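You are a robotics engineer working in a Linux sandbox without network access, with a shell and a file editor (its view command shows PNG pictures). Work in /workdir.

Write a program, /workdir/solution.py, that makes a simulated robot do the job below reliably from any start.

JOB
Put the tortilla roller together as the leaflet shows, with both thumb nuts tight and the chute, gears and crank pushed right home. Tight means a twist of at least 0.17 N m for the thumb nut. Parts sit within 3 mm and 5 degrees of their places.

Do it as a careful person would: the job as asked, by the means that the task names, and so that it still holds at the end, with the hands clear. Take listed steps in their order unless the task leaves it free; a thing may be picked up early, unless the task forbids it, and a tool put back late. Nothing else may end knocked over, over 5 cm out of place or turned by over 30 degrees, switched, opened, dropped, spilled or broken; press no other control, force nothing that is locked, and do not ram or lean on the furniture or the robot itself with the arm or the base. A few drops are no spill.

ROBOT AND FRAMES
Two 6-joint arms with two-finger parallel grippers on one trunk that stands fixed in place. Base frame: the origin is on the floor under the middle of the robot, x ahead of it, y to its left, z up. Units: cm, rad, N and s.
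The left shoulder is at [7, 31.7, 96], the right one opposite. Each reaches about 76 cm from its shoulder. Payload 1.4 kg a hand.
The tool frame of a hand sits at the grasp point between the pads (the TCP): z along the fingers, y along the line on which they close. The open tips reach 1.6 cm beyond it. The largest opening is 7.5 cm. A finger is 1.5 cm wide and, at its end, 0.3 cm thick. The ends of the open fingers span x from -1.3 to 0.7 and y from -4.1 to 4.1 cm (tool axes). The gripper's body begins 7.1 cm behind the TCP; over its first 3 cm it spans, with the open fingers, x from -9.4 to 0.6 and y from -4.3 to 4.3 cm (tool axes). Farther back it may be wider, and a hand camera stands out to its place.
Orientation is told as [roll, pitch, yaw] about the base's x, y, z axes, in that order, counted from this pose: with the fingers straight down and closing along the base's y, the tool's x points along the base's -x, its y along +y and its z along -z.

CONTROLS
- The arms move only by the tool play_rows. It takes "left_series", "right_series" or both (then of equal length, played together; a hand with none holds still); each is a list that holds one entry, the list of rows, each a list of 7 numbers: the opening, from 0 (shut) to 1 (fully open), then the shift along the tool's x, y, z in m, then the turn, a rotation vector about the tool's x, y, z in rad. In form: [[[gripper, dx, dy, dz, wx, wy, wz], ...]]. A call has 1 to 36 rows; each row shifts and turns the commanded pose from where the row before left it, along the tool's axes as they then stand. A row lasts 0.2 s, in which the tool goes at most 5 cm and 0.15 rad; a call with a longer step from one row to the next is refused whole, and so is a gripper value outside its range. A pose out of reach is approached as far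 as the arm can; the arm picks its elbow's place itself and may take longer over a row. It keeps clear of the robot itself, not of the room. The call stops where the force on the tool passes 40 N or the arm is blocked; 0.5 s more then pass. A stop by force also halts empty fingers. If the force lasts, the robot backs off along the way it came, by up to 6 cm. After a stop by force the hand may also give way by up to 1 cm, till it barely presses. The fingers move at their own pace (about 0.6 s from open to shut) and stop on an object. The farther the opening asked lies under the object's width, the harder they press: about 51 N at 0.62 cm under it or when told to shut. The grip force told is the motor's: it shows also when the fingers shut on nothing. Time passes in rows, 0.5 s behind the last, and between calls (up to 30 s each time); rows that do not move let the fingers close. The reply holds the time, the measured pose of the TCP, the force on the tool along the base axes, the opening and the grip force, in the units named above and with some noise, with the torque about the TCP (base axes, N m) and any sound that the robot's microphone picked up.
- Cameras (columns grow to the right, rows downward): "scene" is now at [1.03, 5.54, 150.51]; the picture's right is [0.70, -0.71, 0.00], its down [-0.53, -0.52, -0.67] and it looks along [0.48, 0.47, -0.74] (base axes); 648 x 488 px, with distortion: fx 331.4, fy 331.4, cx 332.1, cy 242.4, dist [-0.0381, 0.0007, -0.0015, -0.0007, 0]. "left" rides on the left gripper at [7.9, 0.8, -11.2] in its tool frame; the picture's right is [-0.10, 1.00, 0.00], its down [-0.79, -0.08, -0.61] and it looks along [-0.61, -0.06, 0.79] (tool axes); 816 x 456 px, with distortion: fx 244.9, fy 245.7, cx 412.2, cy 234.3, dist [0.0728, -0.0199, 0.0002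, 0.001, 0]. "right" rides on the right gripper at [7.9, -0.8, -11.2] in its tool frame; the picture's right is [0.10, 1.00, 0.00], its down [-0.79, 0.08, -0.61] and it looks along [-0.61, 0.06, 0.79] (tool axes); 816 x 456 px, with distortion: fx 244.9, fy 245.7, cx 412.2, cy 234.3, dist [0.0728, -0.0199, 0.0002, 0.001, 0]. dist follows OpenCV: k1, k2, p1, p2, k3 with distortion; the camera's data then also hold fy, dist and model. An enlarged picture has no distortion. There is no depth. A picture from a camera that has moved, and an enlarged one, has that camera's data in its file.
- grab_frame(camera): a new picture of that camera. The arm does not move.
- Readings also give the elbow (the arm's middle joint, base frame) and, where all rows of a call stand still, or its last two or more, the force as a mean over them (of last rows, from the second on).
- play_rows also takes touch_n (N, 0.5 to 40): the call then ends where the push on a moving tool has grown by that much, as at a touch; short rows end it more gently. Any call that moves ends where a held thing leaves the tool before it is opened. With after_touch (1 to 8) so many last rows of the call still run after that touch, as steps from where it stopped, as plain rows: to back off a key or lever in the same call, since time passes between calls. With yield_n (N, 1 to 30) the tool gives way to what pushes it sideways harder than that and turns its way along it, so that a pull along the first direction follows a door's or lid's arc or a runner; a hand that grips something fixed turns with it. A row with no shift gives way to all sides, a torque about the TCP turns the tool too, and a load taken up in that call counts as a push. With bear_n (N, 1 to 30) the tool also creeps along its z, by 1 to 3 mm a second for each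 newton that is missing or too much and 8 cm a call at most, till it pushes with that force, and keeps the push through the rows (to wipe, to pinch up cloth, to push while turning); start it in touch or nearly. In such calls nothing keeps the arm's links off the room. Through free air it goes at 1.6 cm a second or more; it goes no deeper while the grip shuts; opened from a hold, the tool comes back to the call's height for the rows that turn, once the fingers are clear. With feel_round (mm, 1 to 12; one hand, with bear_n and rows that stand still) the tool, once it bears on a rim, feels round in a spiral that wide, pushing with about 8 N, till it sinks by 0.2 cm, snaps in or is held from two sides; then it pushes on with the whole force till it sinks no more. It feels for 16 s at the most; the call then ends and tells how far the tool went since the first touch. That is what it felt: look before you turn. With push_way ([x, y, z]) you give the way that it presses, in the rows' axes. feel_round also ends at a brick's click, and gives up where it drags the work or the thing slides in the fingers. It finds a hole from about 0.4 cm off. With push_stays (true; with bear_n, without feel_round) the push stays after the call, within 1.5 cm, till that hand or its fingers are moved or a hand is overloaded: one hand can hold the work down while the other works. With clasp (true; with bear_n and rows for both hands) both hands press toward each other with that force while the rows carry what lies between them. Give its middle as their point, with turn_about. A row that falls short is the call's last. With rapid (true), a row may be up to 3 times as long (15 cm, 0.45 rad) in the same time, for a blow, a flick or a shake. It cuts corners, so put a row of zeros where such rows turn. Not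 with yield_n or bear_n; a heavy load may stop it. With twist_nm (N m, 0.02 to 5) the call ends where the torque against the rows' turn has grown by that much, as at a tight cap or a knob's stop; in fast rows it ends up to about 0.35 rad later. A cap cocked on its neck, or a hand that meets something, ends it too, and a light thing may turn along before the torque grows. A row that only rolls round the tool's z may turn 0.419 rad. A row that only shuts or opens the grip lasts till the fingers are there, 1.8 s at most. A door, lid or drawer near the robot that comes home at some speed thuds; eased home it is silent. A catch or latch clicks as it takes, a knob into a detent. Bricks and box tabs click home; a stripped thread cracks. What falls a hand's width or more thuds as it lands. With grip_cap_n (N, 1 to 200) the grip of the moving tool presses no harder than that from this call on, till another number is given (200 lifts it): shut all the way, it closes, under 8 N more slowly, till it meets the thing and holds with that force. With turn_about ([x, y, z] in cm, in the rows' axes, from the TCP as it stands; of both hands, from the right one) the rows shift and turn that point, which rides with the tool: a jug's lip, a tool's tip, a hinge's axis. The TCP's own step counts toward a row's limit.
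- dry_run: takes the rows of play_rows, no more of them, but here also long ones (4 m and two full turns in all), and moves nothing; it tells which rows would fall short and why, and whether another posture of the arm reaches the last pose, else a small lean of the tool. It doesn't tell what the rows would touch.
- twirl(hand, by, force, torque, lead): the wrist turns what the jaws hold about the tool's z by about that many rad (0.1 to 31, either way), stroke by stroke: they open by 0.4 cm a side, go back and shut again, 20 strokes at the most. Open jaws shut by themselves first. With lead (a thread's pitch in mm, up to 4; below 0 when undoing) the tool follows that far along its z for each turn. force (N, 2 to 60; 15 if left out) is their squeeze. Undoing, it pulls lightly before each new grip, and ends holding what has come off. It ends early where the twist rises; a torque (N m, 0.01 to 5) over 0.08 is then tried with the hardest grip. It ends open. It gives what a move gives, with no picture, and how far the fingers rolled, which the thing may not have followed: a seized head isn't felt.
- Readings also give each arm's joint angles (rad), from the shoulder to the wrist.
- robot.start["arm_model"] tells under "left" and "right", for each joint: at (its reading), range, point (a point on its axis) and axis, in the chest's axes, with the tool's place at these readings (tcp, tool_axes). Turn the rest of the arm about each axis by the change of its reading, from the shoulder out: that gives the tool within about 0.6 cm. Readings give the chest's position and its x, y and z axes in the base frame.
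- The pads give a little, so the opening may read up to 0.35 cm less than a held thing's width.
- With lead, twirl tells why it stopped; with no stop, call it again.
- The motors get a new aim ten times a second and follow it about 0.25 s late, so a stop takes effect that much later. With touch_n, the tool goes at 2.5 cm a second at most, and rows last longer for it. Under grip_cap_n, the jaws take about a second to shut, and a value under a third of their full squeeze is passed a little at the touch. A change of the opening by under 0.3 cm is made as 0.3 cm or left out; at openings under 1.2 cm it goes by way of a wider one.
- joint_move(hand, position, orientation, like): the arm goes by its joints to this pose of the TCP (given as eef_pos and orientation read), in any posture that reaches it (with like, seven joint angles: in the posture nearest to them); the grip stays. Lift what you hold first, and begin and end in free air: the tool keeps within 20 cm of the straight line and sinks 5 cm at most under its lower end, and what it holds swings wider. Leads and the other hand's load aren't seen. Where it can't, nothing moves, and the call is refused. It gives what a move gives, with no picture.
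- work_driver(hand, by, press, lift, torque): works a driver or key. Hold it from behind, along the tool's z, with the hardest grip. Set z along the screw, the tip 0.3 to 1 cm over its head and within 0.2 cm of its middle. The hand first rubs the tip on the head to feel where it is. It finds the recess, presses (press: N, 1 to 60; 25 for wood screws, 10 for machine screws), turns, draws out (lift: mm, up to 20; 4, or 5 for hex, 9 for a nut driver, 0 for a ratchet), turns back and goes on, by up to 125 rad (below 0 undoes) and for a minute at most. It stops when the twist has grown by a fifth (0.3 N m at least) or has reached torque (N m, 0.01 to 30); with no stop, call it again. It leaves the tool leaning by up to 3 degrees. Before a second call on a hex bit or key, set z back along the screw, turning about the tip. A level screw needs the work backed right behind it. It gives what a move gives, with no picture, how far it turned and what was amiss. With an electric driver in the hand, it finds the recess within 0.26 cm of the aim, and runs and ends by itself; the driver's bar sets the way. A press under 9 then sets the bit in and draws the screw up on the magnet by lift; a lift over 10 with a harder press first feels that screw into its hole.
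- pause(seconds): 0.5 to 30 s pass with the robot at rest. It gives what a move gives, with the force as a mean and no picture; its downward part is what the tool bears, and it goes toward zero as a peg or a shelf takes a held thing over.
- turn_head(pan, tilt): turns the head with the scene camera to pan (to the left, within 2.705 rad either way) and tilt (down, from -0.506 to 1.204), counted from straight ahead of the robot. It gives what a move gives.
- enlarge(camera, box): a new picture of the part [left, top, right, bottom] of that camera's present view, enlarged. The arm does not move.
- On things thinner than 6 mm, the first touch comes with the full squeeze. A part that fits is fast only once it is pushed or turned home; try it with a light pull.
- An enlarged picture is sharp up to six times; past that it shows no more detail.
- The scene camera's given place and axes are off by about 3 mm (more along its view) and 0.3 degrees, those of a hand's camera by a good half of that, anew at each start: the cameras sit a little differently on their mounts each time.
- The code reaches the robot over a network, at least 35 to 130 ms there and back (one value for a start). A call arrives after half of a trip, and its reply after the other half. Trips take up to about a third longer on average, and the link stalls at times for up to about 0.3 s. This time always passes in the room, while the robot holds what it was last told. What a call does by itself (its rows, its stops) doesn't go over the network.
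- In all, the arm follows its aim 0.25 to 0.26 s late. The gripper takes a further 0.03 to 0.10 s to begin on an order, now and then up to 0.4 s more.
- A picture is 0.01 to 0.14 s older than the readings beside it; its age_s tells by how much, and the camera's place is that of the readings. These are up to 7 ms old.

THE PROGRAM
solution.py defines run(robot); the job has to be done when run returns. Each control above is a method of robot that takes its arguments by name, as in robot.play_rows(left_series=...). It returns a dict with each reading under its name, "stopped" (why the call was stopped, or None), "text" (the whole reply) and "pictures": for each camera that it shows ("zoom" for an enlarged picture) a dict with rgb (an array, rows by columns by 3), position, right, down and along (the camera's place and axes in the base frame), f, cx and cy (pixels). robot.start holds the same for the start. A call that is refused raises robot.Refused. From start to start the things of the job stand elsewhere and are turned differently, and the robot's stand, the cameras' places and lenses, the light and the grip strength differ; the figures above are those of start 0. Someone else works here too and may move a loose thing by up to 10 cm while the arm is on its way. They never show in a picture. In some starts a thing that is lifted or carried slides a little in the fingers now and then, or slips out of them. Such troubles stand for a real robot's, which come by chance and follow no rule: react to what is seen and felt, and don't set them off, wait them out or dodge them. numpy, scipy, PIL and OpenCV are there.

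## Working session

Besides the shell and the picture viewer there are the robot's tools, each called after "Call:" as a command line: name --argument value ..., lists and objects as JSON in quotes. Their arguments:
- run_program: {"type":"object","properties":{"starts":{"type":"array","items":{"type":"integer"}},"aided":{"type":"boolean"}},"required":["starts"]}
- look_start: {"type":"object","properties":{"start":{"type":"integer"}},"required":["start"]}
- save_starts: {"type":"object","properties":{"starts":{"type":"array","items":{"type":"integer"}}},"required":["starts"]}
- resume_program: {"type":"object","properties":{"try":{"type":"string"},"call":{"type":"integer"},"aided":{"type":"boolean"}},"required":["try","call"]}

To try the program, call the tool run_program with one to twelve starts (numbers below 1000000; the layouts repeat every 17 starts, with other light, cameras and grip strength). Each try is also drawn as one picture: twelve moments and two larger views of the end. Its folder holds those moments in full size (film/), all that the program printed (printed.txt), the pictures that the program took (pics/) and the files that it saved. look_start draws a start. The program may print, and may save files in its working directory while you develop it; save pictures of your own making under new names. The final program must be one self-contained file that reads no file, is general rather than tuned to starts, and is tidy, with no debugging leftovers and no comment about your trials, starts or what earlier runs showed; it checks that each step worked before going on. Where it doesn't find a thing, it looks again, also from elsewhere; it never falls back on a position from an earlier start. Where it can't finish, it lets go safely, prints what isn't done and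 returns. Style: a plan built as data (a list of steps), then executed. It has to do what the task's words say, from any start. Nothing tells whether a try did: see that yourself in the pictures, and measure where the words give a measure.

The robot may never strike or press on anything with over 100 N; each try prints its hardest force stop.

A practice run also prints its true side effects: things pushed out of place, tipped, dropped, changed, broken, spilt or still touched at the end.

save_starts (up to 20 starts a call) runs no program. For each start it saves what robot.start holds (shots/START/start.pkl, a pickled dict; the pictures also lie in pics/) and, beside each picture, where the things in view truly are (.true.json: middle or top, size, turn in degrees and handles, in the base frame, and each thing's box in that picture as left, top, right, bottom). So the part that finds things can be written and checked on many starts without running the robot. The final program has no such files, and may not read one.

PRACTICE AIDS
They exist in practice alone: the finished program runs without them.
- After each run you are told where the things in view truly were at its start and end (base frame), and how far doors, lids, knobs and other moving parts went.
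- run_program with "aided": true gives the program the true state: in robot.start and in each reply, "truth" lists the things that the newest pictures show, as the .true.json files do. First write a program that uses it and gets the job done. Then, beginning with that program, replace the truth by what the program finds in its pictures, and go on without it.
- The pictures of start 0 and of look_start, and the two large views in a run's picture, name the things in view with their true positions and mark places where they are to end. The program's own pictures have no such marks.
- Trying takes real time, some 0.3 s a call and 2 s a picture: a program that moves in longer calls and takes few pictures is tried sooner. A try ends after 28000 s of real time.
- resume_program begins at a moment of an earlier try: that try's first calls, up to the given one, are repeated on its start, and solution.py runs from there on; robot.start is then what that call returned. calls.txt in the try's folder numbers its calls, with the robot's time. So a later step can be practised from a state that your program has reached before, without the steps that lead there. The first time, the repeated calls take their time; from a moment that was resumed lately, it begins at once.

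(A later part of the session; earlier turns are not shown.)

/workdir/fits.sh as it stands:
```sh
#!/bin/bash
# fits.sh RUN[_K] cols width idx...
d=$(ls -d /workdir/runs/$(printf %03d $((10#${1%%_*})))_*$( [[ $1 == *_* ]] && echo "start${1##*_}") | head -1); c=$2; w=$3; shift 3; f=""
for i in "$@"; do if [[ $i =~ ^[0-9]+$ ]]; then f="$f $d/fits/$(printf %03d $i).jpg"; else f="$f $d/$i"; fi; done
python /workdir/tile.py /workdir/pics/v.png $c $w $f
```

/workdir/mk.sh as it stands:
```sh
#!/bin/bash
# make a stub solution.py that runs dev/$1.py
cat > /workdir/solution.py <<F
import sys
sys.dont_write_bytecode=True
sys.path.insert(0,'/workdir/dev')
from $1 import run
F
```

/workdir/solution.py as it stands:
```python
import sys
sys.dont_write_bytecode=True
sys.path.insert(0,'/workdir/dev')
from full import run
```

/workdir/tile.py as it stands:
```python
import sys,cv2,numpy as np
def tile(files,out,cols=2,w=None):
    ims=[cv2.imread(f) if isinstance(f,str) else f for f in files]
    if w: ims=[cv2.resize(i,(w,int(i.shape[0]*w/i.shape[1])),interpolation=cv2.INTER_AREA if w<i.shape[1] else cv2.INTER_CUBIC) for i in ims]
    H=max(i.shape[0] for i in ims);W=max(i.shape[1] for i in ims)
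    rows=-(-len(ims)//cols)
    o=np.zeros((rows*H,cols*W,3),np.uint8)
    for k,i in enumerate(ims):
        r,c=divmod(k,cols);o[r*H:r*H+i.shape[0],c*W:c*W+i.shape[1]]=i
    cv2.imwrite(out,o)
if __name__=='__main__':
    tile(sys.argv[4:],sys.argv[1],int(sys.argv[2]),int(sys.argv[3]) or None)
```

```bash
cd /workdir; cat src/k_steps.py
```

```text
# ---------------------------------------------------------------- the ways in: poses to pass, and how to seat the part

def chute_entries(goal):
    return [Entry([goal @ shift(0, y, z) for y, z in ((-13.9, 1.7), (-13.4, 1.7), (-12.4, 1.7), (-5.4, 1.5), (-5.4, 0))])]


def roller_entries(goal):
    return [Entry([shift(z=z) @ goal for z in (4.35, *np.linspace(2.65, drop, 5))], 1.5 * drop) for drop in np.arange(6) * 0.3]


def bar_entries(goal):
    return [Entry([shift(z=z) @ goal for z in (3.5, 2.5, 1.6, 0)])]


def nut_entries(goal):
    return [Entry([shift(z=z) @ goal for z in (2.5, 1.5, 0.65)])]


def gear_entries(goal):
    return [Entry([goal @ shift(-out) for out in (3.4, 2.3, 1.4, short)], cost) for short, cost in ((0, 0), (0.45, 1.5), (0.85, 2.5), (1.1, 4))]


def crank_entries(goal):
    """The crank may go on its square any way round but with its arm toward the plain roller's end, which stands out."""
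    backward = np.cross(Z, goal[:3, 0])
    return [Entry([pose @ shift(out) for out in (3.8, 2.6, 1.7, short)], 2 * short + 1 - pose[2, 2])
            for short in (0, 0.5, 1.0) for pose in goal @ np.array(spins(X, 4)) if -pose[:3, 2] @ backward < 0.9]


def hopper_entries(goal):
    return [Entry([shift(z=z) @ goal for z in (4.5, 2.4, 1.5, 0)])]


def seat_chute(carry, poses, way):
    if not carry.offer(poses[1], poses[2], carry.room.frame[:3, 0]):
        return False
    for pose in poses[3:]:
        carry.lead(pose, 12)
    carry.measure()
    return carry.short_of(poses[-1], way) < 1 and carry.short_of(poses[-1], -Z) < 0.6


def seat_roller(carry, poses, way):
    carry.arm.home_in(carry.tool_for(poses[1]), 0.1, pace=0.5)
    for _ in range(2):
        carry.lead(poses[-1])
        carry.measure()
        ends = moved(carry.pose, (WALL_X * X, -WALL_X * X))[:, 2]
        if ends.max() < min(poses[-1][2, 3] + 0.6, TABLE + WALL_TOP + 0.1):
            return True
    return False


def seat_firmly(carry, poses, way):
    """Offers the part to its opening and feeds it on along the way, with a wiggle where it catches."""
    if not carry.offer(poses[1], poses[2]):
        return False
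    for wiggle in (0, 0.06, -0.06):
        end = shift(*way * 0.1) @ turn(way, wiggle, poses[-1][:3, 3]) @ poses[-1]
        carry.lead(end, 9)
        carry.measure()
        if carry.short_of(poses[-1], way) < 0.3:
            return True
    return carry.short_of(poses[-1], way) < 0.55


def seat_nut(carry, poses, way):
    """Sets the nut on the tip of its stud and gives it a first turn, pressing lightly."""
    arm = carry.arm
    if not carry.offer(poses[1], poses[2]):
        return False
    start = [turn(Z, -0.1 * k, carry.pose[:3, 3]) @ shift(z=-0.03 * min(k, 4)) @ arm.pose for k in range(1, 9)]
    angles = angles_for(arm.side, np.array(start))
    gaps = clearance(arm, angles, arm.opening, carry.room.obstacles(arm, [carry.part]))
    free = (arm.slack(angles) > 0.08) & (angles[:, 2] > STRETCHED) & (gaps > 0.05)
    if free[0]:
        arm.play(start[:np.cumprod(free).sum()])
        carry.measure()
    return norm(gap(poses[2], carry.pose)[:3]) < 0.65


# ---------------------------------------------------------------- the steps

def home_of(room, slot, pose=None):
    """The slot's place, turned as the given pose is about the axis that the part may turn on."""
    home = room.frame @ shift(*slot.place)
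    if pose is None:
        return home
    if slot.kind.axle is None and slot.shaft is None:
        return min(home @ slot.kind.alike, key=lambda M: norm(gap(M, pose)[3:]))
    axle = Z if slot.kind is NUT else X
    if (home[:3, :3] @ axle) @ (pose[:3, :3] @ axle) < 0 and slot.kind is GEAR:
        home = home @ turn(Z, np.pi)
    return home @ turn(axle, turn_of(inverse(home) @ pose) @ axle)


def view_from_head(room, part):
    park(room)
    view = register(room, 0.2, part.corners(1.0))
    if view is None:
        raise Trouble('the frame is not made out')
    view.blocked_by = room.sights([part]) + [(FRAME, room.frame)]
    return view


def view_from_hand(room, part):
    outward = unit(part.centre - moved(room.frame, (0, 5, 4)))
    arm = look_from(room, part.centre, lambda ways: -3 * ways @ outward, (22, 27))
    sight(room, arm)
    return close_up(room, arm, part.corners(1.5), [part])


def fit_in_slot(room, slot, view):
    part, out = room.part_in(slot), room.frame[:3, :3] @ slot.out
    home, spin = home_of(room, slot, part.pose), 0.08 if part.kind is CRANK else 0.03 if slot.shaft else 0.006
    doubt = leeway(home, 0.05 + 0.15 * np.abs(slot.out) + 0.08 * X, (spin, 0.006, 0.006), room.frame)

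    def best(poses):
        fits = [Fit(part.kind.shape, pose, [view], doubt, pivot=pose[:3, 3], most=500) for pose in poses]
        return max(fits, key=lambda fit: fit.match - 0.012 * norm(fit.state))

    turns = {CRANK: np.arange(-15, 17) * 0.2, GEAR: np.arange(-1, 2) * TOOTH / 3}.get(part.kind, [0])
    believed = shift(*out * ((part.pose - home)[:3, 3] @ out)) @ home
    home = home_of(room, slot, best([believed @ turn(X, angle) for angle in turns]).pose)
    return best([shift(*out * far) @ home for far in np.arange(0, slot.loose + 1, 0.45)])


def gauge(room, slot):
    """How far from home the part in this slot sits, as the scene camera sees it, or else a hand's."""
    part, out = room.part_in(slot), room.frame[:3, :3] @ slot.out
    for view_of in (view_from_head, view_from_hand):
        view = view_of(room, part)
        fit = fit_in_slot(room, slot, view)
        pose = right_way_round(part.kind, fit.pose, view) if part.kind in ROLLERS else fit.pose
        far = float((pose - home_of(room, slot))[:3, 3] @ out)
        if pose is not fit.pose:
            break
        if fit.match > 0.45 and far < slot.loose:
            part.pose = shift(*out * far * (far > 0.3)) @ home_of(room, slot, pose)
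            return far
    part.slot, part.pose, part.perched = None, pose, fit.match > 0.55
    room.toppled.add(part.kind)
    raise Trouble(f'the {part.kind.name} is not in its place')


CORNER_UP = 52 * DEG


def read_square(room, slot, attempt):
    """Looks closely at the square end of the roller that takes this slot's part. Returns how far it is turned."""
    axle, side = home_of(room, slot.shaft), np.sign(slot.place[0])
    wanted = room.frame[:3, :3] @ unit((side * (0.85, 0.5, 0.7)[attempt % 3], -0.35, (0.45, 0.75, 0.6)[attempt % 3]))
    target = moved(axle, side * 9.8 * X)
    arm = look_from(room, target, lambda ways: -5 * ways @ wanted)
    sight(room, arm)
    view = close_up(room, arm, target + corners((-2, -2, -1), (2, 2, 1)), [room.part_in(slot.shaft)])
    stub = axle if side < 0 else axle @ shift(RIGHT_END - LEFT_END) @ turn(Z, np.pi)
    doubt = leeway(axle, (0.15, 0.06, 0.06), (0.12, 0.004, 0.004), axle)
    fit = best_of(Fit(STUB, stub @ turn(X, k * np.pi / 12), [view], doubt) for k in range(6))
    if fit.match < 0.5:
        raise Trouble('the end of the roller is not made out')
    across = fit.pose[:3, 1] @ axle[:3, :3]
    return np.arctan2(across[2], across[1])


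def reach_for(room, part, stages, opening):
    """Of these rows of tool poses, which touch the part from the third on, takes the best up to its second pose.
    Returns the arm and that row's number."""
    around = room.obstacles(None, [other for other in room.parts if other is part or other.kind in ROLLERS])
    offers = []
    for arm in room.hands:
        angles, prices = strain(arm, stages)
        gaps = clearance(arm, angles[:, :2], opening, room.obstacles(None)), clearance(arm, angles[:, 2:], opening, around)
        prices = prices + squeeze(gaps[0].min(1)) + squeeze(gaps[1].min(1)) + 0.5 * np.abs(angles[:, 0, 0])
        offers.append((prices.min(), arm, prices.argmin()))
    price, arm, best = min(offers, key=lambda offer: offer[0])
    if not np.isfinite(price):
        raise Trouble(f'no hand can get at the {part.kind.name}')
    arm.grip(opening)
    go_to(room, arm, stages[best, 0])
    sight(room, arm)
    arm.home_in(stages[best, 1])
    return arm, best


def turn_roller(room, slot, start, by):
    """Pinches the square at the roller's right end and turns it on by this angle, or back by the rest of a quarter turn."""
    pinches = [way[0] for way in all_round(grips((10.3, 0, 0), Y, -Z, 0.85, (0.45,), range(-60, 61, 15)), spins(X, 4))]
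    tools = np.array([[home_of(room, slot) @ turn(X, start + share * angle) @ grip for share in (0, 0, 0, *eased(8), 1)]
                      for grip in pinches for angle in (by, by - np.pi / 2)])
    tools[:, [0, 1, -1]] = tools[:, [0, 1, -1]] @ np.array([shift(z=z) for z in (-3, -1.2, -3)])
    arm, best = reach_for(room, room.part_in(slot), tools, 2.2)
    arm.home_in(tools[best, 2])
    arm.grip(0)
    arm.play(tools[best, 3:-1])
    arm.grip(2.2)
    arm.glide(tools[best, -1], 0.6)


def square_for(room, slot, attempt):
    """How far the square that takes this slot's part is turned. For the crank, it is first stood on a corner."""
    angle = read_square(room, slot, attempt)
    for _ in range(2 * (slot.kind is CRANK)):
        if abs(wrap(angle - CORNER_UP, np.pi / 2)) > 18 * DEG:
            turn_roller(room, slot.shaft, angle, (CORNER_UP - angle) % (np.pi / 2))
            angle = read_square(room, slot, attempt)
    return angle


def read_hole(room, part):
    """Looks at the gear's face and finds how its square hole is turned."""
    for steep in (0.75, 0.55, 0.9):
        arm = look_from(room, part.centre, lambda ways: 5 * np.abs(np.abs(ways @ part.pose[:3, 0]) - steep))
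        view = refit(room, arm, part)
        poses, scores = part.pose @ np.array(spins(X, 28)[:7]), []
        for pose in poses:
            outline = Outline(GEAR.shape, pose, view, 4000)
            hole = np.linalg.norm(outline.points[:, 1:], axis=1) < 0.8
            scores.append(outline.support()[hole].sum() / (hole.sum() + 3))
        if max(scores) > max(0.35, 1.15 * sorted(scores)[-2]):
            part.pose = poses[np.argmax(scores)]
            return
    raise Trouble('the hole of the gear is not made out')


def choose_part(room, slot):
    """The loose part of the slot's kind that is easiest to take."""
    def price(part):
        grip = min(pick_costs(room, arm, part, part.pose).min() for arm in room.hands)
        return min(grip, 20) + 0.05 * norm(part.centre - home_of(room, slot)[:3, 3])

    parts = [part for part in room.parts if part.kind is slot.kind and part.slot is None and part.pose is not None]
    if not parts:
        raise Trouble(f'no {slot.kind.name} is to be seen')
    return min(parts, key=price)


def take(room, planner):
    """Lifts the planner's part and returns the carry; or drags it to where it is easier to take, and returns None."""
    hold = hover(room, planner)
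    pinch(room, planner.part, hold)
    if hold.drag is None:
        lift(room.carry)
    else:
        drag(room.carry, hold.drag)
        survey(room)
    return room.carry


CHUTE_WAY = [box((-7.1, -14.5, 0), (7.1, -9.5, 9)), box((-7.1, -23, 2.4), (7.1, -9.5, 9))]
TURNING_PLACES = [[box((x - 8.2, -24.6, 0), (x + 8.2, -9.5, 9))] for x in (0, 2, -2, 4, -4)]


def parts_in(room, solids):
    loose = [part for part in room.parts if len(part.kind.grips) and part.kind is not CHUTE and part.pose is not None]
    return [part for part in loose if Obstacles(solids).distance(moved(part.pose, part.kind.skin), 1.0).min() < 0]


def set_aside(room, solids):
    """Takes the parts that lie in these solids elsewhere."""
    for _ in range(8):
        for part in parts_in(room, solids)[:1]:
            planner = Planner(room, part, keep_free=solids)
            if take(room, planner) and not put_down(room.carry, planner.entry(room.carry, rest_first=True)):
                survey(room)
    if parts_in(room, solids):
        raise Trouble('something still lies in the way')


def clear_the_way(room):
    """Makes room for the chute to pass, and to be set down on its way if it has to be turned round."""
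    way = placed(CHUTE_WAY, room.frame)
    set_aside(room, way)
    hold = Planner(room, choose_part(room, BASE), chute_entries(home_of(room, BASE))).hold(room.hands)
    if hold is None or hold.cost > 3 * DETOUR:
        set_aside(room, way + min((placed(place, room.frame) for place in TURNING_PLACES), key=lambda place: len(parts_in(room, place))))


def put_in(room, slot):
    """Fetches a part and seats it in the slot, setting it down on the way where it needs another grip."""
    part, way, misses = choose_part(room, slot), -room.frame[:3, :3] @ slot.out, 0
    for _ in range(10):
        if room.carry is None:
            goal = home_of(room, slot) @ turn(X, square_for(room, slot, misses) if slot.shaft else 0)
            if part.kind is GEAR:
                read_hole(room, part)
            planner, misses_here = Planner(room, part, slot.entries(goal)), 0
            if not take(room, planner):
                part = choose_part(room, slot)
                continue
        carry = room.carry
        entry = planner.entry(carry, rest_first=misses_here == 2)
        if entry.rest is not None:
            if not put_down(carry, entry):
                survey(room)
                part = choose_part(room, slot)
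            continue
        carry.bring(entry.poses[0])
        carry.align(entry.poses[0], 0.25)
        if slot.seat(carry, entry.poses, way):
            carry.let_go()
            part.slot = slot.name
            gauge(room, slot)
            return
        misses, misses_here = misses + 1, misses_here + 1
        for pose in entry.poses[1::-1]:
            carry.arm.glide(carry.tool_for(pose), 0.6)
    raise Trouble(f'the {part.kind.name} does not go in')


def reach_to_push(room, part, tools, opening, way, far):
    """Takes the fingertips just short of the part with the best of these tool poses. Returns the arm and that pose."""
    arm, best = reach_for(room, part, np.stack([shift(*way * share) @ tools for share in (-2, -0.7, far / 2, far)], 1), opening)
    return arm, tools[best]


def push_chute(room, part, way, far, firmness):
    """Pushes on the chute's slope with the shut fingertips, which slip on a little once it is home."""
    azimuths = heading(room.frame) + np.arange(60, 121, 15) * DEG
    spot, leans = moved(part.pose, (0, -5.8, 0.85)), np.arange(35, 66, 5) * DEG
    tools = np.concatenate([tools_at(spot, azimuths, leans, [roll * DEG], np.array([FINGER_EDGE, 0.27 * np.sign(roll), FINGER_END]))
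                            for roll in range(-90, 91, 30)])
    arm, tool = reach_to_push(room, part, tools, 0, way, far + 1.3)
    arm.glide(shift(*way * 0.5) @ tool, 0.4)
    arm.glide(shift(*way * (far + 1.3) - Z * (0.15 + 0.04 * far)) @ tool, 0.4, touch_n=15 + 8 * firmness)
    arm.glide(shift(z=0.5) @ arm.pose @ shift(z=-3), 0.6)


def push_hub(room, part, way, far, firmness):
    """Pushes a gear or the crank along its shaft with a fingertip on either side of the hole."""
    face = part.pose[:3, 3] - way * (0.8 if part.kind is GEAR else 2.2)
    downs = [rotation(way * tilt * DEG) @ -Z for tilt in range(-70, 71, 5)]
    tools = np.array([rigid(np.array([way, np.cross(z, way), z]).T, face) @ turn(Y, lean * DEG) @ shift(-0.6, 0, -1.45)
                      for z in downs for lean in (15, 25, 35, 45)])
    arm, tool = reach_to_push(room, part, tools, 1.4, way, far)
    arm.bear(way, 8 + 4 * firmness, 12)
    arm.bear(way, 1, 4)
    arm.glide(shift(*-way * 2) @ arm.pose, 0.6)


def push_home(room, slot):
    part, way = room.part_in(slot), -room.frame[:3, :3] @ slot.out
    for firmness in range(3):
        far = max((home_of(room, slot) - part.pose)[:3, 3] @ way, 0)
        (push_chute if part.kind is CHUTE else push_hub)(room, part, way, far, firmness)
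        part.pose = shift(*way * far) @ part.pose
        if gauge(room, slot) < 0.17:
            return
    raise Trouble(f'the {part.kind.name} does not go home')


NUT_OPENING, TIGHT = 3.4, 0.42


def best_stroke(room, nut):
    """The arm and the tool poses for the longest clockwise stroke round the nut's axis."""
    point, obstacles, offers = moved(nut.pose, (0, 0, 1.15)), room.obstacles(None, [nut]), []
    for arm, lean, roll in itertools.product(room.hands, np.arange(0, 56, 5) * DEG, (0, np.pi)):
        azimuths = np.arctan2(point[1] - 30 * arm.side, point[0] - 6) + np.arange(180, -180, -5) * DEG
        tools = tools_at(point, azimuths, [lean], [roll], np.array([-0.1, 0, 1.1]))
        angles = angles_for(arm.side, tools)
        free = (arm.slack(angles) > 0.08) & (angles[:, 2] > STRETCHED)
        if free.any():
            free[free] = clearance(arm, angles[free], NUT_OPENING, obstacles) > 0.15
            run_ = max(np.split(np.arange(len(free)), np.flatnonzero(~free)), key=len)[1:]
            offers.append((len(run_) - 6 * lean, arm, tools[run_]))
    worth, arm, tools = max(offers, key=lambda offer: offer[0], default=(0, None, None))
    if worth < 4:
        raise Trouble('no hand can turn the nut')
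    return arm, tools


def nut_height(room, arm, slot):
    nut, seat = room.part_in(slot), home_of(room, slot)
    doubt = leeway(seat, (0.05, 0.05, 0.2), (0.01, 0.01, 0.06))
    for _ in range(2):
        sight(room, arm)
        view = close_up(room, arm, nut.corners(1.0), [nut])
        fit = best_of(Fit(NUT.shape, nut.pose @ phase, [view], doubt) for phase in phases(NUT))
        if fit.match > 0.45:
            return np.clip(fit.pose[2, 3] - seat[2, 3], 0, 1)
        arm.glide(shift(z=2) @ arm.pose, 0.6)
    gauge(room, slot)
    raise Trouble('the nut is not made out on its stud')


def tighten(room, slot):
    """Runs the nut down stroke by stroke; where it resists, twists it on little by little and measures the torque."""
    nut, seat = room.part_in(slot), home_of(room, slot)
    arm, tools = best_stroke(room, nut)
    first, sweep = shift(z=seat[2, 3] - nut.pose[2, 3]) @ tools[0], (len(tools) - 1) * 5 * DEG
    high, resists, tight, gripped = nut.pose[2, 3] - seat[2, 3], False, False, False

    def tool_at(angle):
        return turn(Z, -angle, seat[:3, 3]) @ shift(z=high) @ first

    def twist():
        return arm.told('wrist_torque')[2] + np.cross((arm.pose - seat)[:3, 3] / 100, arm.force)[2]

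    def stroke(start, end, opening, pace, **options):
        angles = start + (end - start) * np.array([0, 0, *eased(int(abs(end - start) / pace) + 3)])
        return arm.play([tool_at(angle) for angle in angles], [opening] * len(angles), rapid=True, **options)

    arm.asked = NUT_OPENING
    go_to(room, arm, shift(z=2.5) @ tool_at(0))
    for count in range(int(12 * 2 * np.pi / sweep)):
        if count % 5 == 0 or not gripped:
            high = nut_height(room, arm, slot)
        arm.home_in(tool_at(0), 0.3)
        before = arm.pose
        if resists:
            arm.grip(0)
            for _ in range(min(int(sweep / 0.06), 9)):
                arm.play([turn(Z, -0.06, seat[:3, 3]) @ arm.pose])
                if tight := twist() > TIGHT:
                    break
            resists = twist() > TIGHT / 2
        else:
            resists = stroke(0, sweep, 0, 0.16 if high < 0.12 else 0.28, twist_nm=0.7 * TIGHT) or twist() > 0.7 * TIGHT
        gripped = abs(arm.opening - 2.25) < 0.4
        resists, tight = resists and gripped, tight and gripped
        if tight:
            break
        turned = np.clip(wrap(-turn_of(arm.pose @ inverse(before))[2] - sweep / 2) + sweep / 2, 0, sweep)
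        high = max(high - 0.1 * turned / (2 * np.pi), 0)
        nut.pose = shift(z=high) @ seat
        stroke(turned, 0, NUT_OPENING, 0.33)
    arm.grip(NUT_OPENING)
    arm.glide(shift(z=2.5) @ arm.pose, 0.6)
    if gauge(room, slot) > 0.25 or not tight:
        raise Trouble('the nut is not tight')
```

```bash
cd /workdir; ./fits.sh 52_20 2 500 16 17
```

```text
(no output)
```

View /workdir/pics/v.png

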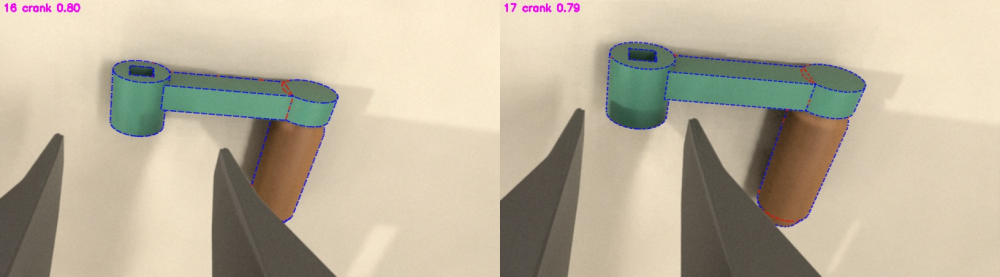

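```bash
cd /workdir; cat dev/run.py; cat log.sh; df -h /workdir | tail -1; du -sh runs
```

```text
"""dev harness: the real sources + logging"""
from lib import *
import lib, os, traceback
LOG=[]; N=[0]
_fit=Fit.__init__
def fit_logged(self,shape,guess,views,doubt,*a,**k):
    t=time.process_time(); _fit(self,shape,guess,views,doubt,*a,**k); t=time.process_time()-t
    if k.get('most',700)<300: return
    name=next((x.name.split()[0] for x in vars(lib).values() if isinstance(x,Kind) and x.shape is shape),'frame' if shape is FRAME else 'other')
    tw=doubt@self.state; N[0]+=1
    print(f'   fit#{N[0]} {name} m={self.match:.2f} w={self.weakest:.2f} n={self.count} d={tw[:3].round(2)} {(tw[3:]/DEG).round(1)} {t:.1f}s')
    os.makedirs('fits',exist_ok=True); cv2.imwrite(f'fits/{N[0]:03d}.jpg',draw(views[0],[(shape,self.pose)],txt=f'{N[0]} {name} {self.match:.2f}',most=900))
Fit.__init__=fit_logged
_learn=Arm.learn
def learn_logged(self,pose,spread,pivot):
    LOG.append(dict(arm=self.name,reading=self.reading,pose=pose,spread=spread,pivot=pivot,before=self.pose,opening=self.opening,t=self.link.readings['time'])); _learn(self,pose,spread,pivot)
Arm.learn=learn_logged
TIMES=[]; SPENT=collections.Counter(); _call=Link.call; VERB=[0]; CALLS=[0]
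def call_logged(self,control,**a):
    t=time.time(); t0=self.readings['time']; r=_call(self,control,**a); CALLS[0]+=1; SPENT[control]+=time.time()-t; SPENT['n_'+control]+=1; TIMES.append((control,time.time()-t,self.readings['time']-t0,list(r.get('pictures',{})),list(a)))
    if control not in('enlarge','grab_frame') and (VERB[0] or r['stopped']):
        h='right' if 'right_series' in a or a.get('hand')=='right' else 'left'
        print(f"   call{CALLS[0]} {h} {({k:v for k,v in a.items() if 'series' not in k and k!='push_way'})} p={r[h+'_eef_pos']} f={r[h+'_wrist_force']} tq={r[h+'_wrist_torque']} o={r[h+'_opening']} g={r[h+'_gripper_force']} {(r['stopped'] or '')[:(70 if 'feel_round' not in a else 400)]}",'')
    odd=[l for l in r['text'].split('\n') if not l.startswith(('time','left joints','right joints','left_','right_','chest','head','stopped')) and 'so far' not in l] if control not in('enlarge','grab_frame','turn_head') else []
    if odd: print('   NOTE',CALLS[0],odd)
    return r
Link.call=call_logged
KINDS={'tortilla chute':CHUTE,'plain roller':PLAIN,'forming roller':FORMING,'bearing bar':BAR,'roller gear':GEAR,'roller crank':CRANK,'dough hopper':HOPPER,'thumb nut':NUT}
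def true_pose(t):
    k=KINDS[t['name']]; R=turn(Z,t['yaw']*DEG)@turn(X,(90 if k is CRANK else -t['tilt'])*DEG)
    return shift(*t['centre'])@R@shift(*-k.middle)
def rel(room,M):
    A=inverse(room.frame)@M; return f'{A[:3,3].round(2)} {(turn_of(A)/DEG).round(1)}'
def snap(room,name='state'):
    """so that resume_program can go on from here"""
    link=room.link; robot=link.robot; link.robot=None; pickle.dump(room,open(f'{name}.pkl','wb')); link.robot=robot; print(f'== snap {name} after call {CALLS[0]}')
def unsnap(robot,run,name):
    room=pickle.load(open(glob.glob(f'/workdir/runs/{int(run):03d}_*/{name}.pkl')[0],'rb')); room.link.robot=robot; room.link.readings.update(robot.start)
    for a in room.arms: a.ways=getattr(a,'ways',np.zeros(6))
    for p in room.parts: p.kind=next(k for k in KINDS.values() if k.name==p.kind.name)
    return room
def photo(room,pts,name,least=.17):
    lens=View(room.link.call('grab_frame',camera='scene')['pictures']['scene'])
    p=room.link.call('enlarge',camera='scene',box=zoom_box(lens,pts,least))['pictures']['zoom']; cv2.imwrite(name+'.png',p['rgb'][:,:,::-1]); return View(p)
def guarded(f):
    def run(robot):
        try: f(robot)
        except Exception: traceback.print_exc(file=sys.stdout)
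        pickle.dump(LOG,open('learn.pkl','wb'))
    return run
import core0,json
def setup(robot,k=1,F=(54.87,7.56,-89.9)):
    room=Room(Link(robot)); room.frame=shift(*F[:2],74)@turn(Z,F[2]*DEG)
    room.parts=[Part(KINDS[t['name']],true_pose(t)) for t in json.load(open(f'/workdir/shots/{k}/pics/000_scene.true.json'))['things'] if t['name'] in KINDS]
    room.home={a.name:angles_for(a.side,core0.tool([24,30*a.side,101])) for a in room.arms}
    for a in room.arms: travel(room,a,room.home[a.name])
    room.head.face(room.frame[:3,3])
    v=room.scene(moved(room.frame,corners((-10,-10,0),(10,10,14)))); f=Fit(FRAME,room.frame,[v],leeway(room.frame,.4,.006)); room.head.correct(room.frame@inverse(f.pose))
    for a in room.arms:
        print(calibrate(room,a),a.errors[:14]); travel(room,a,room.home[a.name])
    snap(room,'cal'); return room
def chooser(room,part,entries):
    def choose(arms,near):
        def costs(a):
            c=pick_costs(room,a,part,part.pose)
            if near is not None: c+=8*np.linalg.norm((part.pose@part.kind.grips)[:,:3,:3]-near[:3,:3],axis=(1,2))
            return c
        t=time.process_time(); h=cheapest(best_hold(room,a,part,costs(a),entries) for a in arms)
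        T=inverse(room.frame)@h.entry.poses[-1]@h.grip; print(f'hold {h.arm.name} cost={h.cost:.2f} z={T[:3,2].round(2)} y={T[:3,1].round(2)} p={T[:3,3].round(2)} pickz={(part.pose@h.grip)[:3,2].round(2)} {h.entry.notes} {time.process_time()-t:.1f}s'); return h
    return choose
def truth(room,name,near=None):
    """true middle (base frame) of a thing in the newest pictures"""
    ts=[t for t in room.link.readings.get('truth',[]) if t['name']==name]
    return [(t['centre'],t['yaw'],t['tilt']) for t in ts]
def layout(k):
    """an offline room with the true places of layout k"""
    class R: start=pickle.load(open(f'/workdir/shots/{k}/start.pkl','rb'))
    room=Room(Link(R)); room.frame=pickle.load(open('/workdir/dev/frames.pkl','rb'))[k].copy(); room.frame[2,3]=74
    things={}
    for f in glob.glob(f'/workdir/shots/{k}/pics/*.true.json'):
        for t in json.load(open(f))['things']: things[t['name'],tuple(t['centre'])]=t
    room.things=list(things.values()); order=list(KINDS)
    room.parts=[Part(KINDS[t['name']],true_pose(t)) for t in sorted((t for t in room.things if t['name'] in KINDS),key=lambda t:order.index(t['name']))]
    for a in room.arms:
        room.link.readings[a.name+'_eef_pos']=[24,30*a.side,108]; room.link.readings[a.name+'_orientation']=[0,0,0]
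    return room
def resight(room,a): 
    return sight(room,a)
def survey_data(k):
    room,v,tr=pickle.load(open(glob.glob(f'/workdir/runs/02[23]_start{k}/log.pkl')[0],'rb'))
    w=View({'rgb':v.rgb,'f':v.focal[0],'cx':v.centre[0],'cy':v.centre[1]},v.pose); w.balls=v.balls
    room.truth=layout(k); return room,w
def surveyed(k):
    """offline room with the parts at their true places, plus the board and leaflet as found"""
    f=f'/workdir/dev/cache/{k}.pkl'; os.makedirs('/workdir/dev/cache',exist_ok=True); room=layout(k)
    if not os.path.exists(f):
        r,v=survey_data(k); room.parts,keep=[],room.parts; room.frame,F=r.frame,room.frame
        L=sightings(room,v,LEAFLET,LEAFLET.rests)[0][1].pose; B=sightings(room,v,BOARD,BOARD.rests)[0][1].pose; room.parts=keep; room.frame=F
        if k==0: B=shift(15.1,55.9,74)@turn(Z,-50*DEG)
        pickle.dump((L,B),open(f,'wb'))
    room.leaflet.pose,room.board.pose=pickle.load(open(f,'rb')); room.parts+=[room.leaflet,room.board]
    for p in room.parts:
        if p.kind is GEAR and p.pose[2,3]<75: p.pose=p.pose@turn(Y,np.pi/2)
        if p.kind in(PLAIN,FORMING): p.pose=shift(*p.pose[:3,3])@turn(Z,heading(p.pose))
    return room
#!/bin/bash
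# log.sh RUN[_startK] [from-regex] [lines]  : the log from a step on
d=$(ls -d /workdir/runs/$(printf %03d ${1%%_*})_*$( [[ $1 == *_* ]] && echo "start${1##*_}") | head -1)
if [ -z "$2" ]; then grep -E '^(==|Setback| gauge| hold| entry| square|Trace)' $d/log.txt; else awk -v r="$2" '$0~r{f=1} f' $d/log.txt | head -${3:-60} | cut -c1-${4:-170}; fi
/dev/vda        252G   11G   71G  13% /
8.5G	runs
```

```bash
cd /workdir; cat src/j_find.py
```

```text
# ---------------------------------------------------------------- finding things

TABLE_LOW, TABLE_HIGH = np.array([-46.0, -25.0]), np.array([47.0, 32.0])
TABLE_SPOTS = level(np.stack(np.meshgrid(*map(np.arange, TABLE_LOW, TABLE_HIGH, (3, 3))), -1).reshape(-1, 2), 1)
SPOT_WEIGHTS = np.where(TABLE_SPOTS[:, 1] < 20, 1, 0.2)
MACHINE_SPOTS = skin([box((-12, -10, 0), (12, 10, 14))], 6)
MAP_LOW, MAP_HIGH, MAP_SCALE = TABLE_LOW - 4, TABLE_HIGH + (9, 4), 12
HIDING_SPOTS = np.array([(x, y, 0) for y in (14, -10) for x in (0, -24, 24)])
SEARCH_ORDER = [(LEAFLET,), (BOARD,), (CHUTE,), (HOPPER,), ROLLERS, (CRANK,), (BAR,), (GEAR,), (NUT,)]
CONVINCING = {BOARD: 0.3, NUT: 0.68, GEAR: 0.5}
TABLE_RIM = [box((-60, -40, 0), (-46, 60, 0.01)), box((47, -40, 0), (48, 60, 0.01)), box((-60, -40, 0), (60, -24.6, 0.01))]
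PARKS = np.array([(swing, *folded, 0, 0) for swing in np.arange(-4, 5) * 0.3
                  for folded in ((-0.66, 2.0, 1.4), (-0.4, 1.95, 1.42), (-0.1, 1.7, 1.4), (0.24, 1.26, 1.14))])
FOLDED = np.array([0, -0.4, 1.95, 1.42, 0, 0])


def find_frame(view):
    """The frame's pose, tried at each of the largest green patches, or None."""
    green = cv2.dilate((view.paint('green') > 0.5).astype(np.uint8), np.ones((5, 5), np.uint8))
    _, _, patches, middles = cv2.connectedComponentsWithStats(green)
    fits = []
    for k in np.argsort(-patches[1:, 4])[:3] + 1:
        spot = view.on_plane(middles[k], TABLE + 5)
        for yaw in np.arctan2(spot[1], spot[0]) + np.arange(-150, -29, 10) * DEG:
            guess = shift(spot[0], spot[1], TABLE) @ turn(Z, yaw)
            fits.append(Fit(FRAME, guess, [view], leeway(guess, (4, 4, 0.1), (0.002, 0.002, 0.08)), most=250))
    best = max(fits, key=lambda fit: fit.match * min(fit.count, 200), default=None)
    return best.pose if best and best.match > 0.35 and best.count > 60 else None


def register(room, doubt=0.6, more=np.zeros((0, 3))):
    """Corrects the scene camera's pose by what it sees of the frame. Returns the view, or None."""
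    view = room.scene(np.vstack([moved(room.frame, corners((-11, -10, 0), (11, 10, 14))), more]))
    fit = Fit(FRAME, room.frame, [view], leeway(room.frame, doubt, np.array([0.01, 0.01, 0.035]) * doubt), most=1200)
    if fit.match < 0.55 or fit.count < 200:
        return None
    room.head.correct(room.frame @ inverse(fit.pose))
    view.pose = room.frame @ inverse(fit.pose) @ view.pose
    return view


def locate_frame(room):
    """Finds the frame in the scene camera's picture; if it doesn't show, folds the arms away and looks around."""
    head = room.head
    for bearing in (None, 0, 0.8, -0.8, 0.4, -0.4):
        if bearing is not None:
            for arm in room.arms:
                arm.home = FOLDED
            park(room)
            head.face(np.array([55 * np.cos(bearing), 55 * np.sin(bearing), TABLE]))
        head.lens.balls = room.arm_balls()
        room.frame = find_frame(head.lens)
        if room.frame is not None:
            room.frame[:3] = (shift(*room.frame[:2, 3], TABLE) @ turn(Z, heading(room.frame)))[:3]
            head.face(room.frame[:3, 3])
            clear_the_view(room, TABLE_SPOTS, SPOT_WEIGHTS)
            if register(room):
                return
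            room.frame = None
    raise Trouble('the frame is nowhere to be seen')


def hidden_by(room, arm, angles, spots):
    eye = room.head.lens.pose[:3, 3]
    centres, radii = arm.silhouette(angles, arm.opening)
    return behind_balls(spots - eye, centres - eye, radii + 1.5)


def clear_the_view(room, spots, weights):
    """Parks each arm, as folded as may be, where it hides the least of these spots. Returns which are still hidden."""
    spots = moved(room.frame, spots)
    for arm, other in (room.arms, room.arms[::-1]):
        free = PARKS[clearance(arm, PARKS, WIDEST, room.obstacles(arm), far=5) > 4]
        prices = [(weights * hidden_by(room, arm, angles, spots)).sum() + norm(angles - FOLDED - 0.6 * arm.side * np.eye(6)[0]) for angles in free]
        if len(free):
            arm.home = free[np.argmin(prices)]
            park(room, other)
    return np.any([hidden_by(room, arm, arm.angles, spots) for arm in room.arms], axis=0)


def table_map(room, tiles):
    """Views from one place, joined into one that looks straight down on the table with the machine's axes."""
    eye = tiles[0].pose[:3, 3]
    nadir = moved(inverse(room.frame), eye)
    lens = {'f': MAP_SCALE * nadir[2], 'cx': (nadir[0] - MAP_LOW[0]) * MAP_SCALE, 'cy': (MAP_HIGH[1] - nadir[1]) * MAP_SCALE}
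    columns, rows = np.meshgrid(*map(np.arange, (MAP_HIGH - MAP_LOW) * MAP_SCALE))
    points = moved(room.frame, np.stack([MAP_LOW[0] + columns / MAP_SCALE, MAP_HIGH[1] - rows / MAP_SCALE, 0 * rows], -1))
    total, weight = 0, 1e-6
    for tile in tiles:
        pixels = np.clip(tile.project(points), -9, 9999).astype(np.float32)
        inside = np.clip(np.minimum(pixels, tile.size - 1 - pixels).min(-1, keepdims=True), 0, 30)
        total, weight = total + inside * cv2.remap(tile.rgb, pixels, None, cv2.INTER_CUBIC), weight + inside
    return View({'rgb': np.uint8(total / weight), **lens}, rigid(room.frame[:3, :3] * [1, -1, -1], eye))


def map_from_head(room):
    register(room)
    xs, ys = np.linspace(MAP_LOW[0], MAP_HIGH[0], 4), np.linspace(MAP_LOW[1], MAP_HIGH[1], 3)
    view = table_map(room, [room.head.look(moved(room.frame, corners((x0 - 1, y0 - 1, 0), (x1 + 1, y1 + 1, 0))))
                            for x0, x1 in zip(xs, xs[1:]) for y0, y1 in zip(ys, ys[1:])])
    view.balls = room.arm_balls()
    return view


def map_from_hand(room, spot):
    """A map of the table round this spot, as a hand's camera sees it from as steeply above as it gets."""
    arm = look_from(room, moved(room.frame, spot), lambda ways: -8 * ways[:, 2], (30, 36))
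    sight(room, arm)
    tile = arm.look(moved(room.frame, spot + corners((-18, -18, 0), (18, 18, 0))))
    centres, radii = arm.balls(arm.angles, arm.opening)
    tile.rgb = tile.rgb * (1 - blots(tile, centres[radii < 2], radii[radii < 2] + 0.25))[..., None]
    return table_map(room, [tile])


def blots(view, centres, radii):
    """The pixels that these balls cover."""
    mask, depths = np.zeros(view.size[::-1], np.uint8), moved(inverse(view.pose), centres)[:, 2]
    for pixel, radius, depth in zip(view.project(centres), radii, depths):
        if depth > 2 * radius:
            cv2.circle(mask, np.int32(pixel), int(1.1 * view.focal[0] * radius / depth), 1, -1)
    return mask


def footprint(view, solids):
    """The pixels that these solids cover."""
    mask = np.zeros(view.size[::-1], np.uint8)
    for solid in solids:
        cv2.fillConvexPoly(mask, cv2.convexHull(np.int32(np.round(view.project(skin([solid], 50 if not solid[2] else 2))))), 1)
    return mask


def unexplained(room, view):
    """The pixels of the map that show something, but not the robot, the table's rim or a thing whose place is known."""
    known = [solid for part in room.parts if part.pose is not None and part.kind is not BOARD for solid in part.solids]
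    taken = footprint(view, known + placed(FRAME_SOLIDS + TABLE_RIM, room.frame) + ROBOT_SOLIDS[:1])
    if view.balls is not None:
        taken |= blots(view, *view.balls)
    return 1 - cv2.dilate(taken | cv2.dilate(np.uint8(~view.rgb.any(2)), np.ones((11, 11), np.uint8)), np.ones((5, 5), np.uint8))


def lying(kind, rests):
    """The unlike ways in which a thing can lie: each of its rests at close enough headings."""
    for rest in rests:
        same = 2 if kind in (*ROLLERS, GEAR) else 1 if kind is NUT else sum((rest @ M @ inverse(rest))[2, 2] > 0.99 for M in kind.alike)
        on_end = kind.axle is not None and abs(rest[2, :3] @ kind.axle) > 0.9
        half = 0.01 if on_end else 0.55 if kind is LEAFLET else np.pi / same
        for yaw in np.arange(-half, half, min(1.1 / min(kind.size, 16), 0.26)):
            yield turn(Z, yaw) @ rest


def candidates(room, view, kind, rests, free):
    """The places on the map where the kind's outline meets the most edges and encloses its colour, best first."""
    shape, edges = (GEAR_BLANK, view.stencil('gold', 0.7 * MAP_SCALE)) if kind is GEAR else (kind.shape, view)
    step, cell = (2 if kind.size < 3 else 3 if kind.size < 10 else 4), 16
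    span, border = cell * MAP_SCALE // step + 1, 60 * MAP_SCALE // step
    free, colour = (cv2.resize(np.float32(image), None, fx=1 / step, fy=1 / step, interpolation=cv2.INTER_AREA)
                    for image in (free, cv2.blur(view.paint(kind.colour), (7, 7))))
    maps = [np.pad(edges.edge_maps(step, paint)[:, 1:-1, 1:-1] * free, ((0, 0), (border,) * 2, (border,) * 2)) for paint in shape.paints]
    colour, found = np.pad(colour, border), []

    def windows(pixels):
        cells = np.floor((np.clip(pixels, -500, view.size + 500) + 0.5) / step).astype(int) + border - span // 2
        return [(slice(row, row + span), slice(column, column + span)) for column, row in cells]

    spots = [(x, 20) for x in (-8, 8)] if kind is LEAFLET else [(x, y) for x in range(-40, 41, cell) for y in range(-17, 16, cell)]
    for x, y in spots:
        for pose in lying(kind, rests):
            pose = room.frame @ shift(x, y) @ pose
            outline = Outline(shape, pose, view.unbounded(), 200)
            if len(outline.points) < 10:
                continue
            score = np.mean([maps[paint][way][window] for paint, way, window in zip(outline.painted, outline.ways, windows(outline.pixels))], 0)
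            score *= 0.2 + np.mean([colour[window] for window in windows(view.project(moved(pose, kind.core)))], 0)
            centre = moved(pose, kind.middle)
            for _ in range(2):
                row, column = np.unravel_index(score.argmax(), score.shape)
                there = view.on_plane(view.project(centre) + (np.array([column, row]) - span // 2) * step, centre[2])
                found.append((score[row, column], shift(*there - centre) @ pose))
                cv2.circle(score, (int(column), int(row)), 2 * MAP_SCALE // step, 0, -1)
    chosen = []
    for score, pose in sorted(found, key=lambda entry: -entry[0])[:200]:
        if sum(norm(moved(pose, kind.middle) - moved(other, kind.middle)) < 1.5 for _, other in chosen) < 3:
            chosen.append((score, pose))
    return chosen[:15]


def set_down(room, view, kind, pose):
    """The pose that looks the same in the view, with the thing resting on the board or on the table."""
    centre = moved(pose, kind.middle)
    height = centre[2] - moved(pose, kind.skin)[:, 2].min() + room.ground(centre)
    return shift(*view.on_plane(view.project(centre), height) - centre) @ pose


def sightings(room, view, kind, rests):
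    """Fits of the kind on the map with how well each convinces, best first."""
    free, found = unexplained(room, view), []
    view.blocked_by = room.sights([room.board]) + [(FRAME, room.frame)]
    for score, pose in candidates(room, view, kind, rests, free):
        pose = set_down(room, view, kind, pose)
        fit = fit_lying(kind, pose, view, (0.4, 0.4, 0.01), 0.06, 280)
        columns, rows = np.clip(view.project(moved(fit.pose, kind.core)).astype(int), 0, view.size - 1).T
        colour = np.average(cv2.blur(view.paint(kind.colour), (7, 7))[rows, columns], weights=free[rows, columns] + 0.01)
        found.append((fit.match * (0.5 + 0.5 * colour) * (min(score / 0.12, 1) * min(0.1 + 2 * free[rows, columns].mean(), 1)) ** 0.5, fit))
    return sorted(found, key=lambda entry: -entry[0])


def look_for(room, view, kinds, leniency):
    """Gives the missing parts of these kinds, which look alike on the map, the places that convince."""
    missing = [part for part in room.parts if part.kind in kinds and part.pose is None]
    if not missing:
        return
    kind, poses = missing[0].kind, []
    rests = kind.rests if kind in room.toppled else kind.rests[:1 + (kind in (CRANK, GEAR))]
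    missed = room.missed_at[kind]
    found = [(score * 0.85 ** sum(norm(moved(fit.pose, kind.middle) - spot) < 1 for spot in missed), fit.pose)
             for score, fit in sightings(room, view, kind, rests)]
    for score, pose in sorted(found, key=lambda entry: -entry[0]):
        apart = all(norm(moved(pose, kind.middle) - moved(other, kind.middle)) > 2.1 for other in poses)
        if score > leniency * CONVINCING.get(kind, 0.57) and apart and len(poses) < len(missing):
            poses.append(pose)
    if kind in ROLLERS:
        def shade(pose):
            return np.median(view.smooth.sum(2)[footprint(view, [rod(1.7, -6, 6, at=pose @ ALONG_X)]) > 0])

        poses.sort(key=shade, reverse=True)
        if len(poses) == 1 and shade(poses[0]) < 1.07 * np.median(view.smooth.sum(2)):
            missing.reverse()
        poses = [right_way_round(part.kind, pose, view, 0) for part, pose in zip(missing, poses)]
    for part, pose in zip(missing, poses):
        part.pose = pose


def search(room, view, leniency=1.0):
    """Looks on this map for all that is missing. Tells whether all parts are found by now."""
    missing = [part for part in room.parts if part.pose is None and len(part.kind.grips)]
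    for kinds in SEARCH_ORDER:
        look_for(room, view, kinds, leniency)
    for part in missing:
        if part.pose is None:
            room.toppled.add(part.kind)
        else:
            part.pose = set_down(room, view, part.kind, part.pose)
    return all(part.pose is not None for part in missing)


def scan(room):
    """Finds all loose things. Where one doesn't show, looks again with the arms parked elsewhere, and then from the hands."""
    unseen = clear_the_view(room, TABLE_SPOTS, SPOT_WEIGHTS)
    for part in room.parts:
        part.pose, part.perched = part.pose if part.slot or part.perched else None, False
    if search(room, map_from_head(room)) and room.board.pose is not None:
        return
    clear_the_view(room, TABLE_SPOTS, SPOT_WEIGHTS * np.where(unseen, 1, 0.03))
    if search(room, map_from_head(room), 0.9) or not room.hands:
        return
    for spot in HIDING_SPOTS:
        with contextlib.suppress(Trouble):
            if search(room, map_from_hand(room, spot), 1.1):
                return


def survey(room):
    fixtures = [(part, part.pose) for part in (room.leaflet, room.board)]
    scan(room)
    for part, pose in fixtures:
        part.pose = pose if part.pose is None else part.pose
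    clear_the_view(room, MACHINE_SPOTS, 0.2)
```

```bash
cd /workdir; echo '{"setbacks":3,"verb":1,"cap":2600}' > dev/opt.json; ./mk.sh full; cat dev/lib.py | head -20
```

```text
import glob,sys,os
_src=''.join(open(f).read() for f in sorted(glob.glob('/workdir/src/[a-z]_*.py')))
exec(compile(_src,'/workdir/dev/_all.py','exec'))
open('/workdir/dev/_all.py','w').write(_src)
import pickle,time
sys.path.insert(0,'/workdir')
from tile import tile
def load(n): return pickle.load(open(glob.glob(f'/workdir/runs/{int(n):03d}_*/log.pkl')[0],'rb'))
np.set_printoptions(precision=3,suppress=True,linewidth=170)
def draw(view,things,s=1,txt='',im=None,most=3000):
    if im is None:
        im=(255*(view.rgb[:,:,::-1]/255.)**0.8).astype(np.uint8)
        im=cv2.resize(im,None,fx=s,fy=s,interpolation=cv2.INTER_CUBIC)
    for sh,P in things:
        o=Outline(sh,P,view,most)
        if len(o.points)==0: continue
        o.search(3); _,sure=o.pull(np.zeros(len(o.points)),0.8)
        for p,u in zip(o.pixels,sure):
            cv2.circle(im,tuple(np.round(((p+.5)*s-.5)*8).astype(int)),4,(255,0,0) if u>.5 else (0,0,255),-1,cv2.LINE_AA,3)
    cv2.putText(im,txt,(5,18),0,.55,(255,0,255),2)
```

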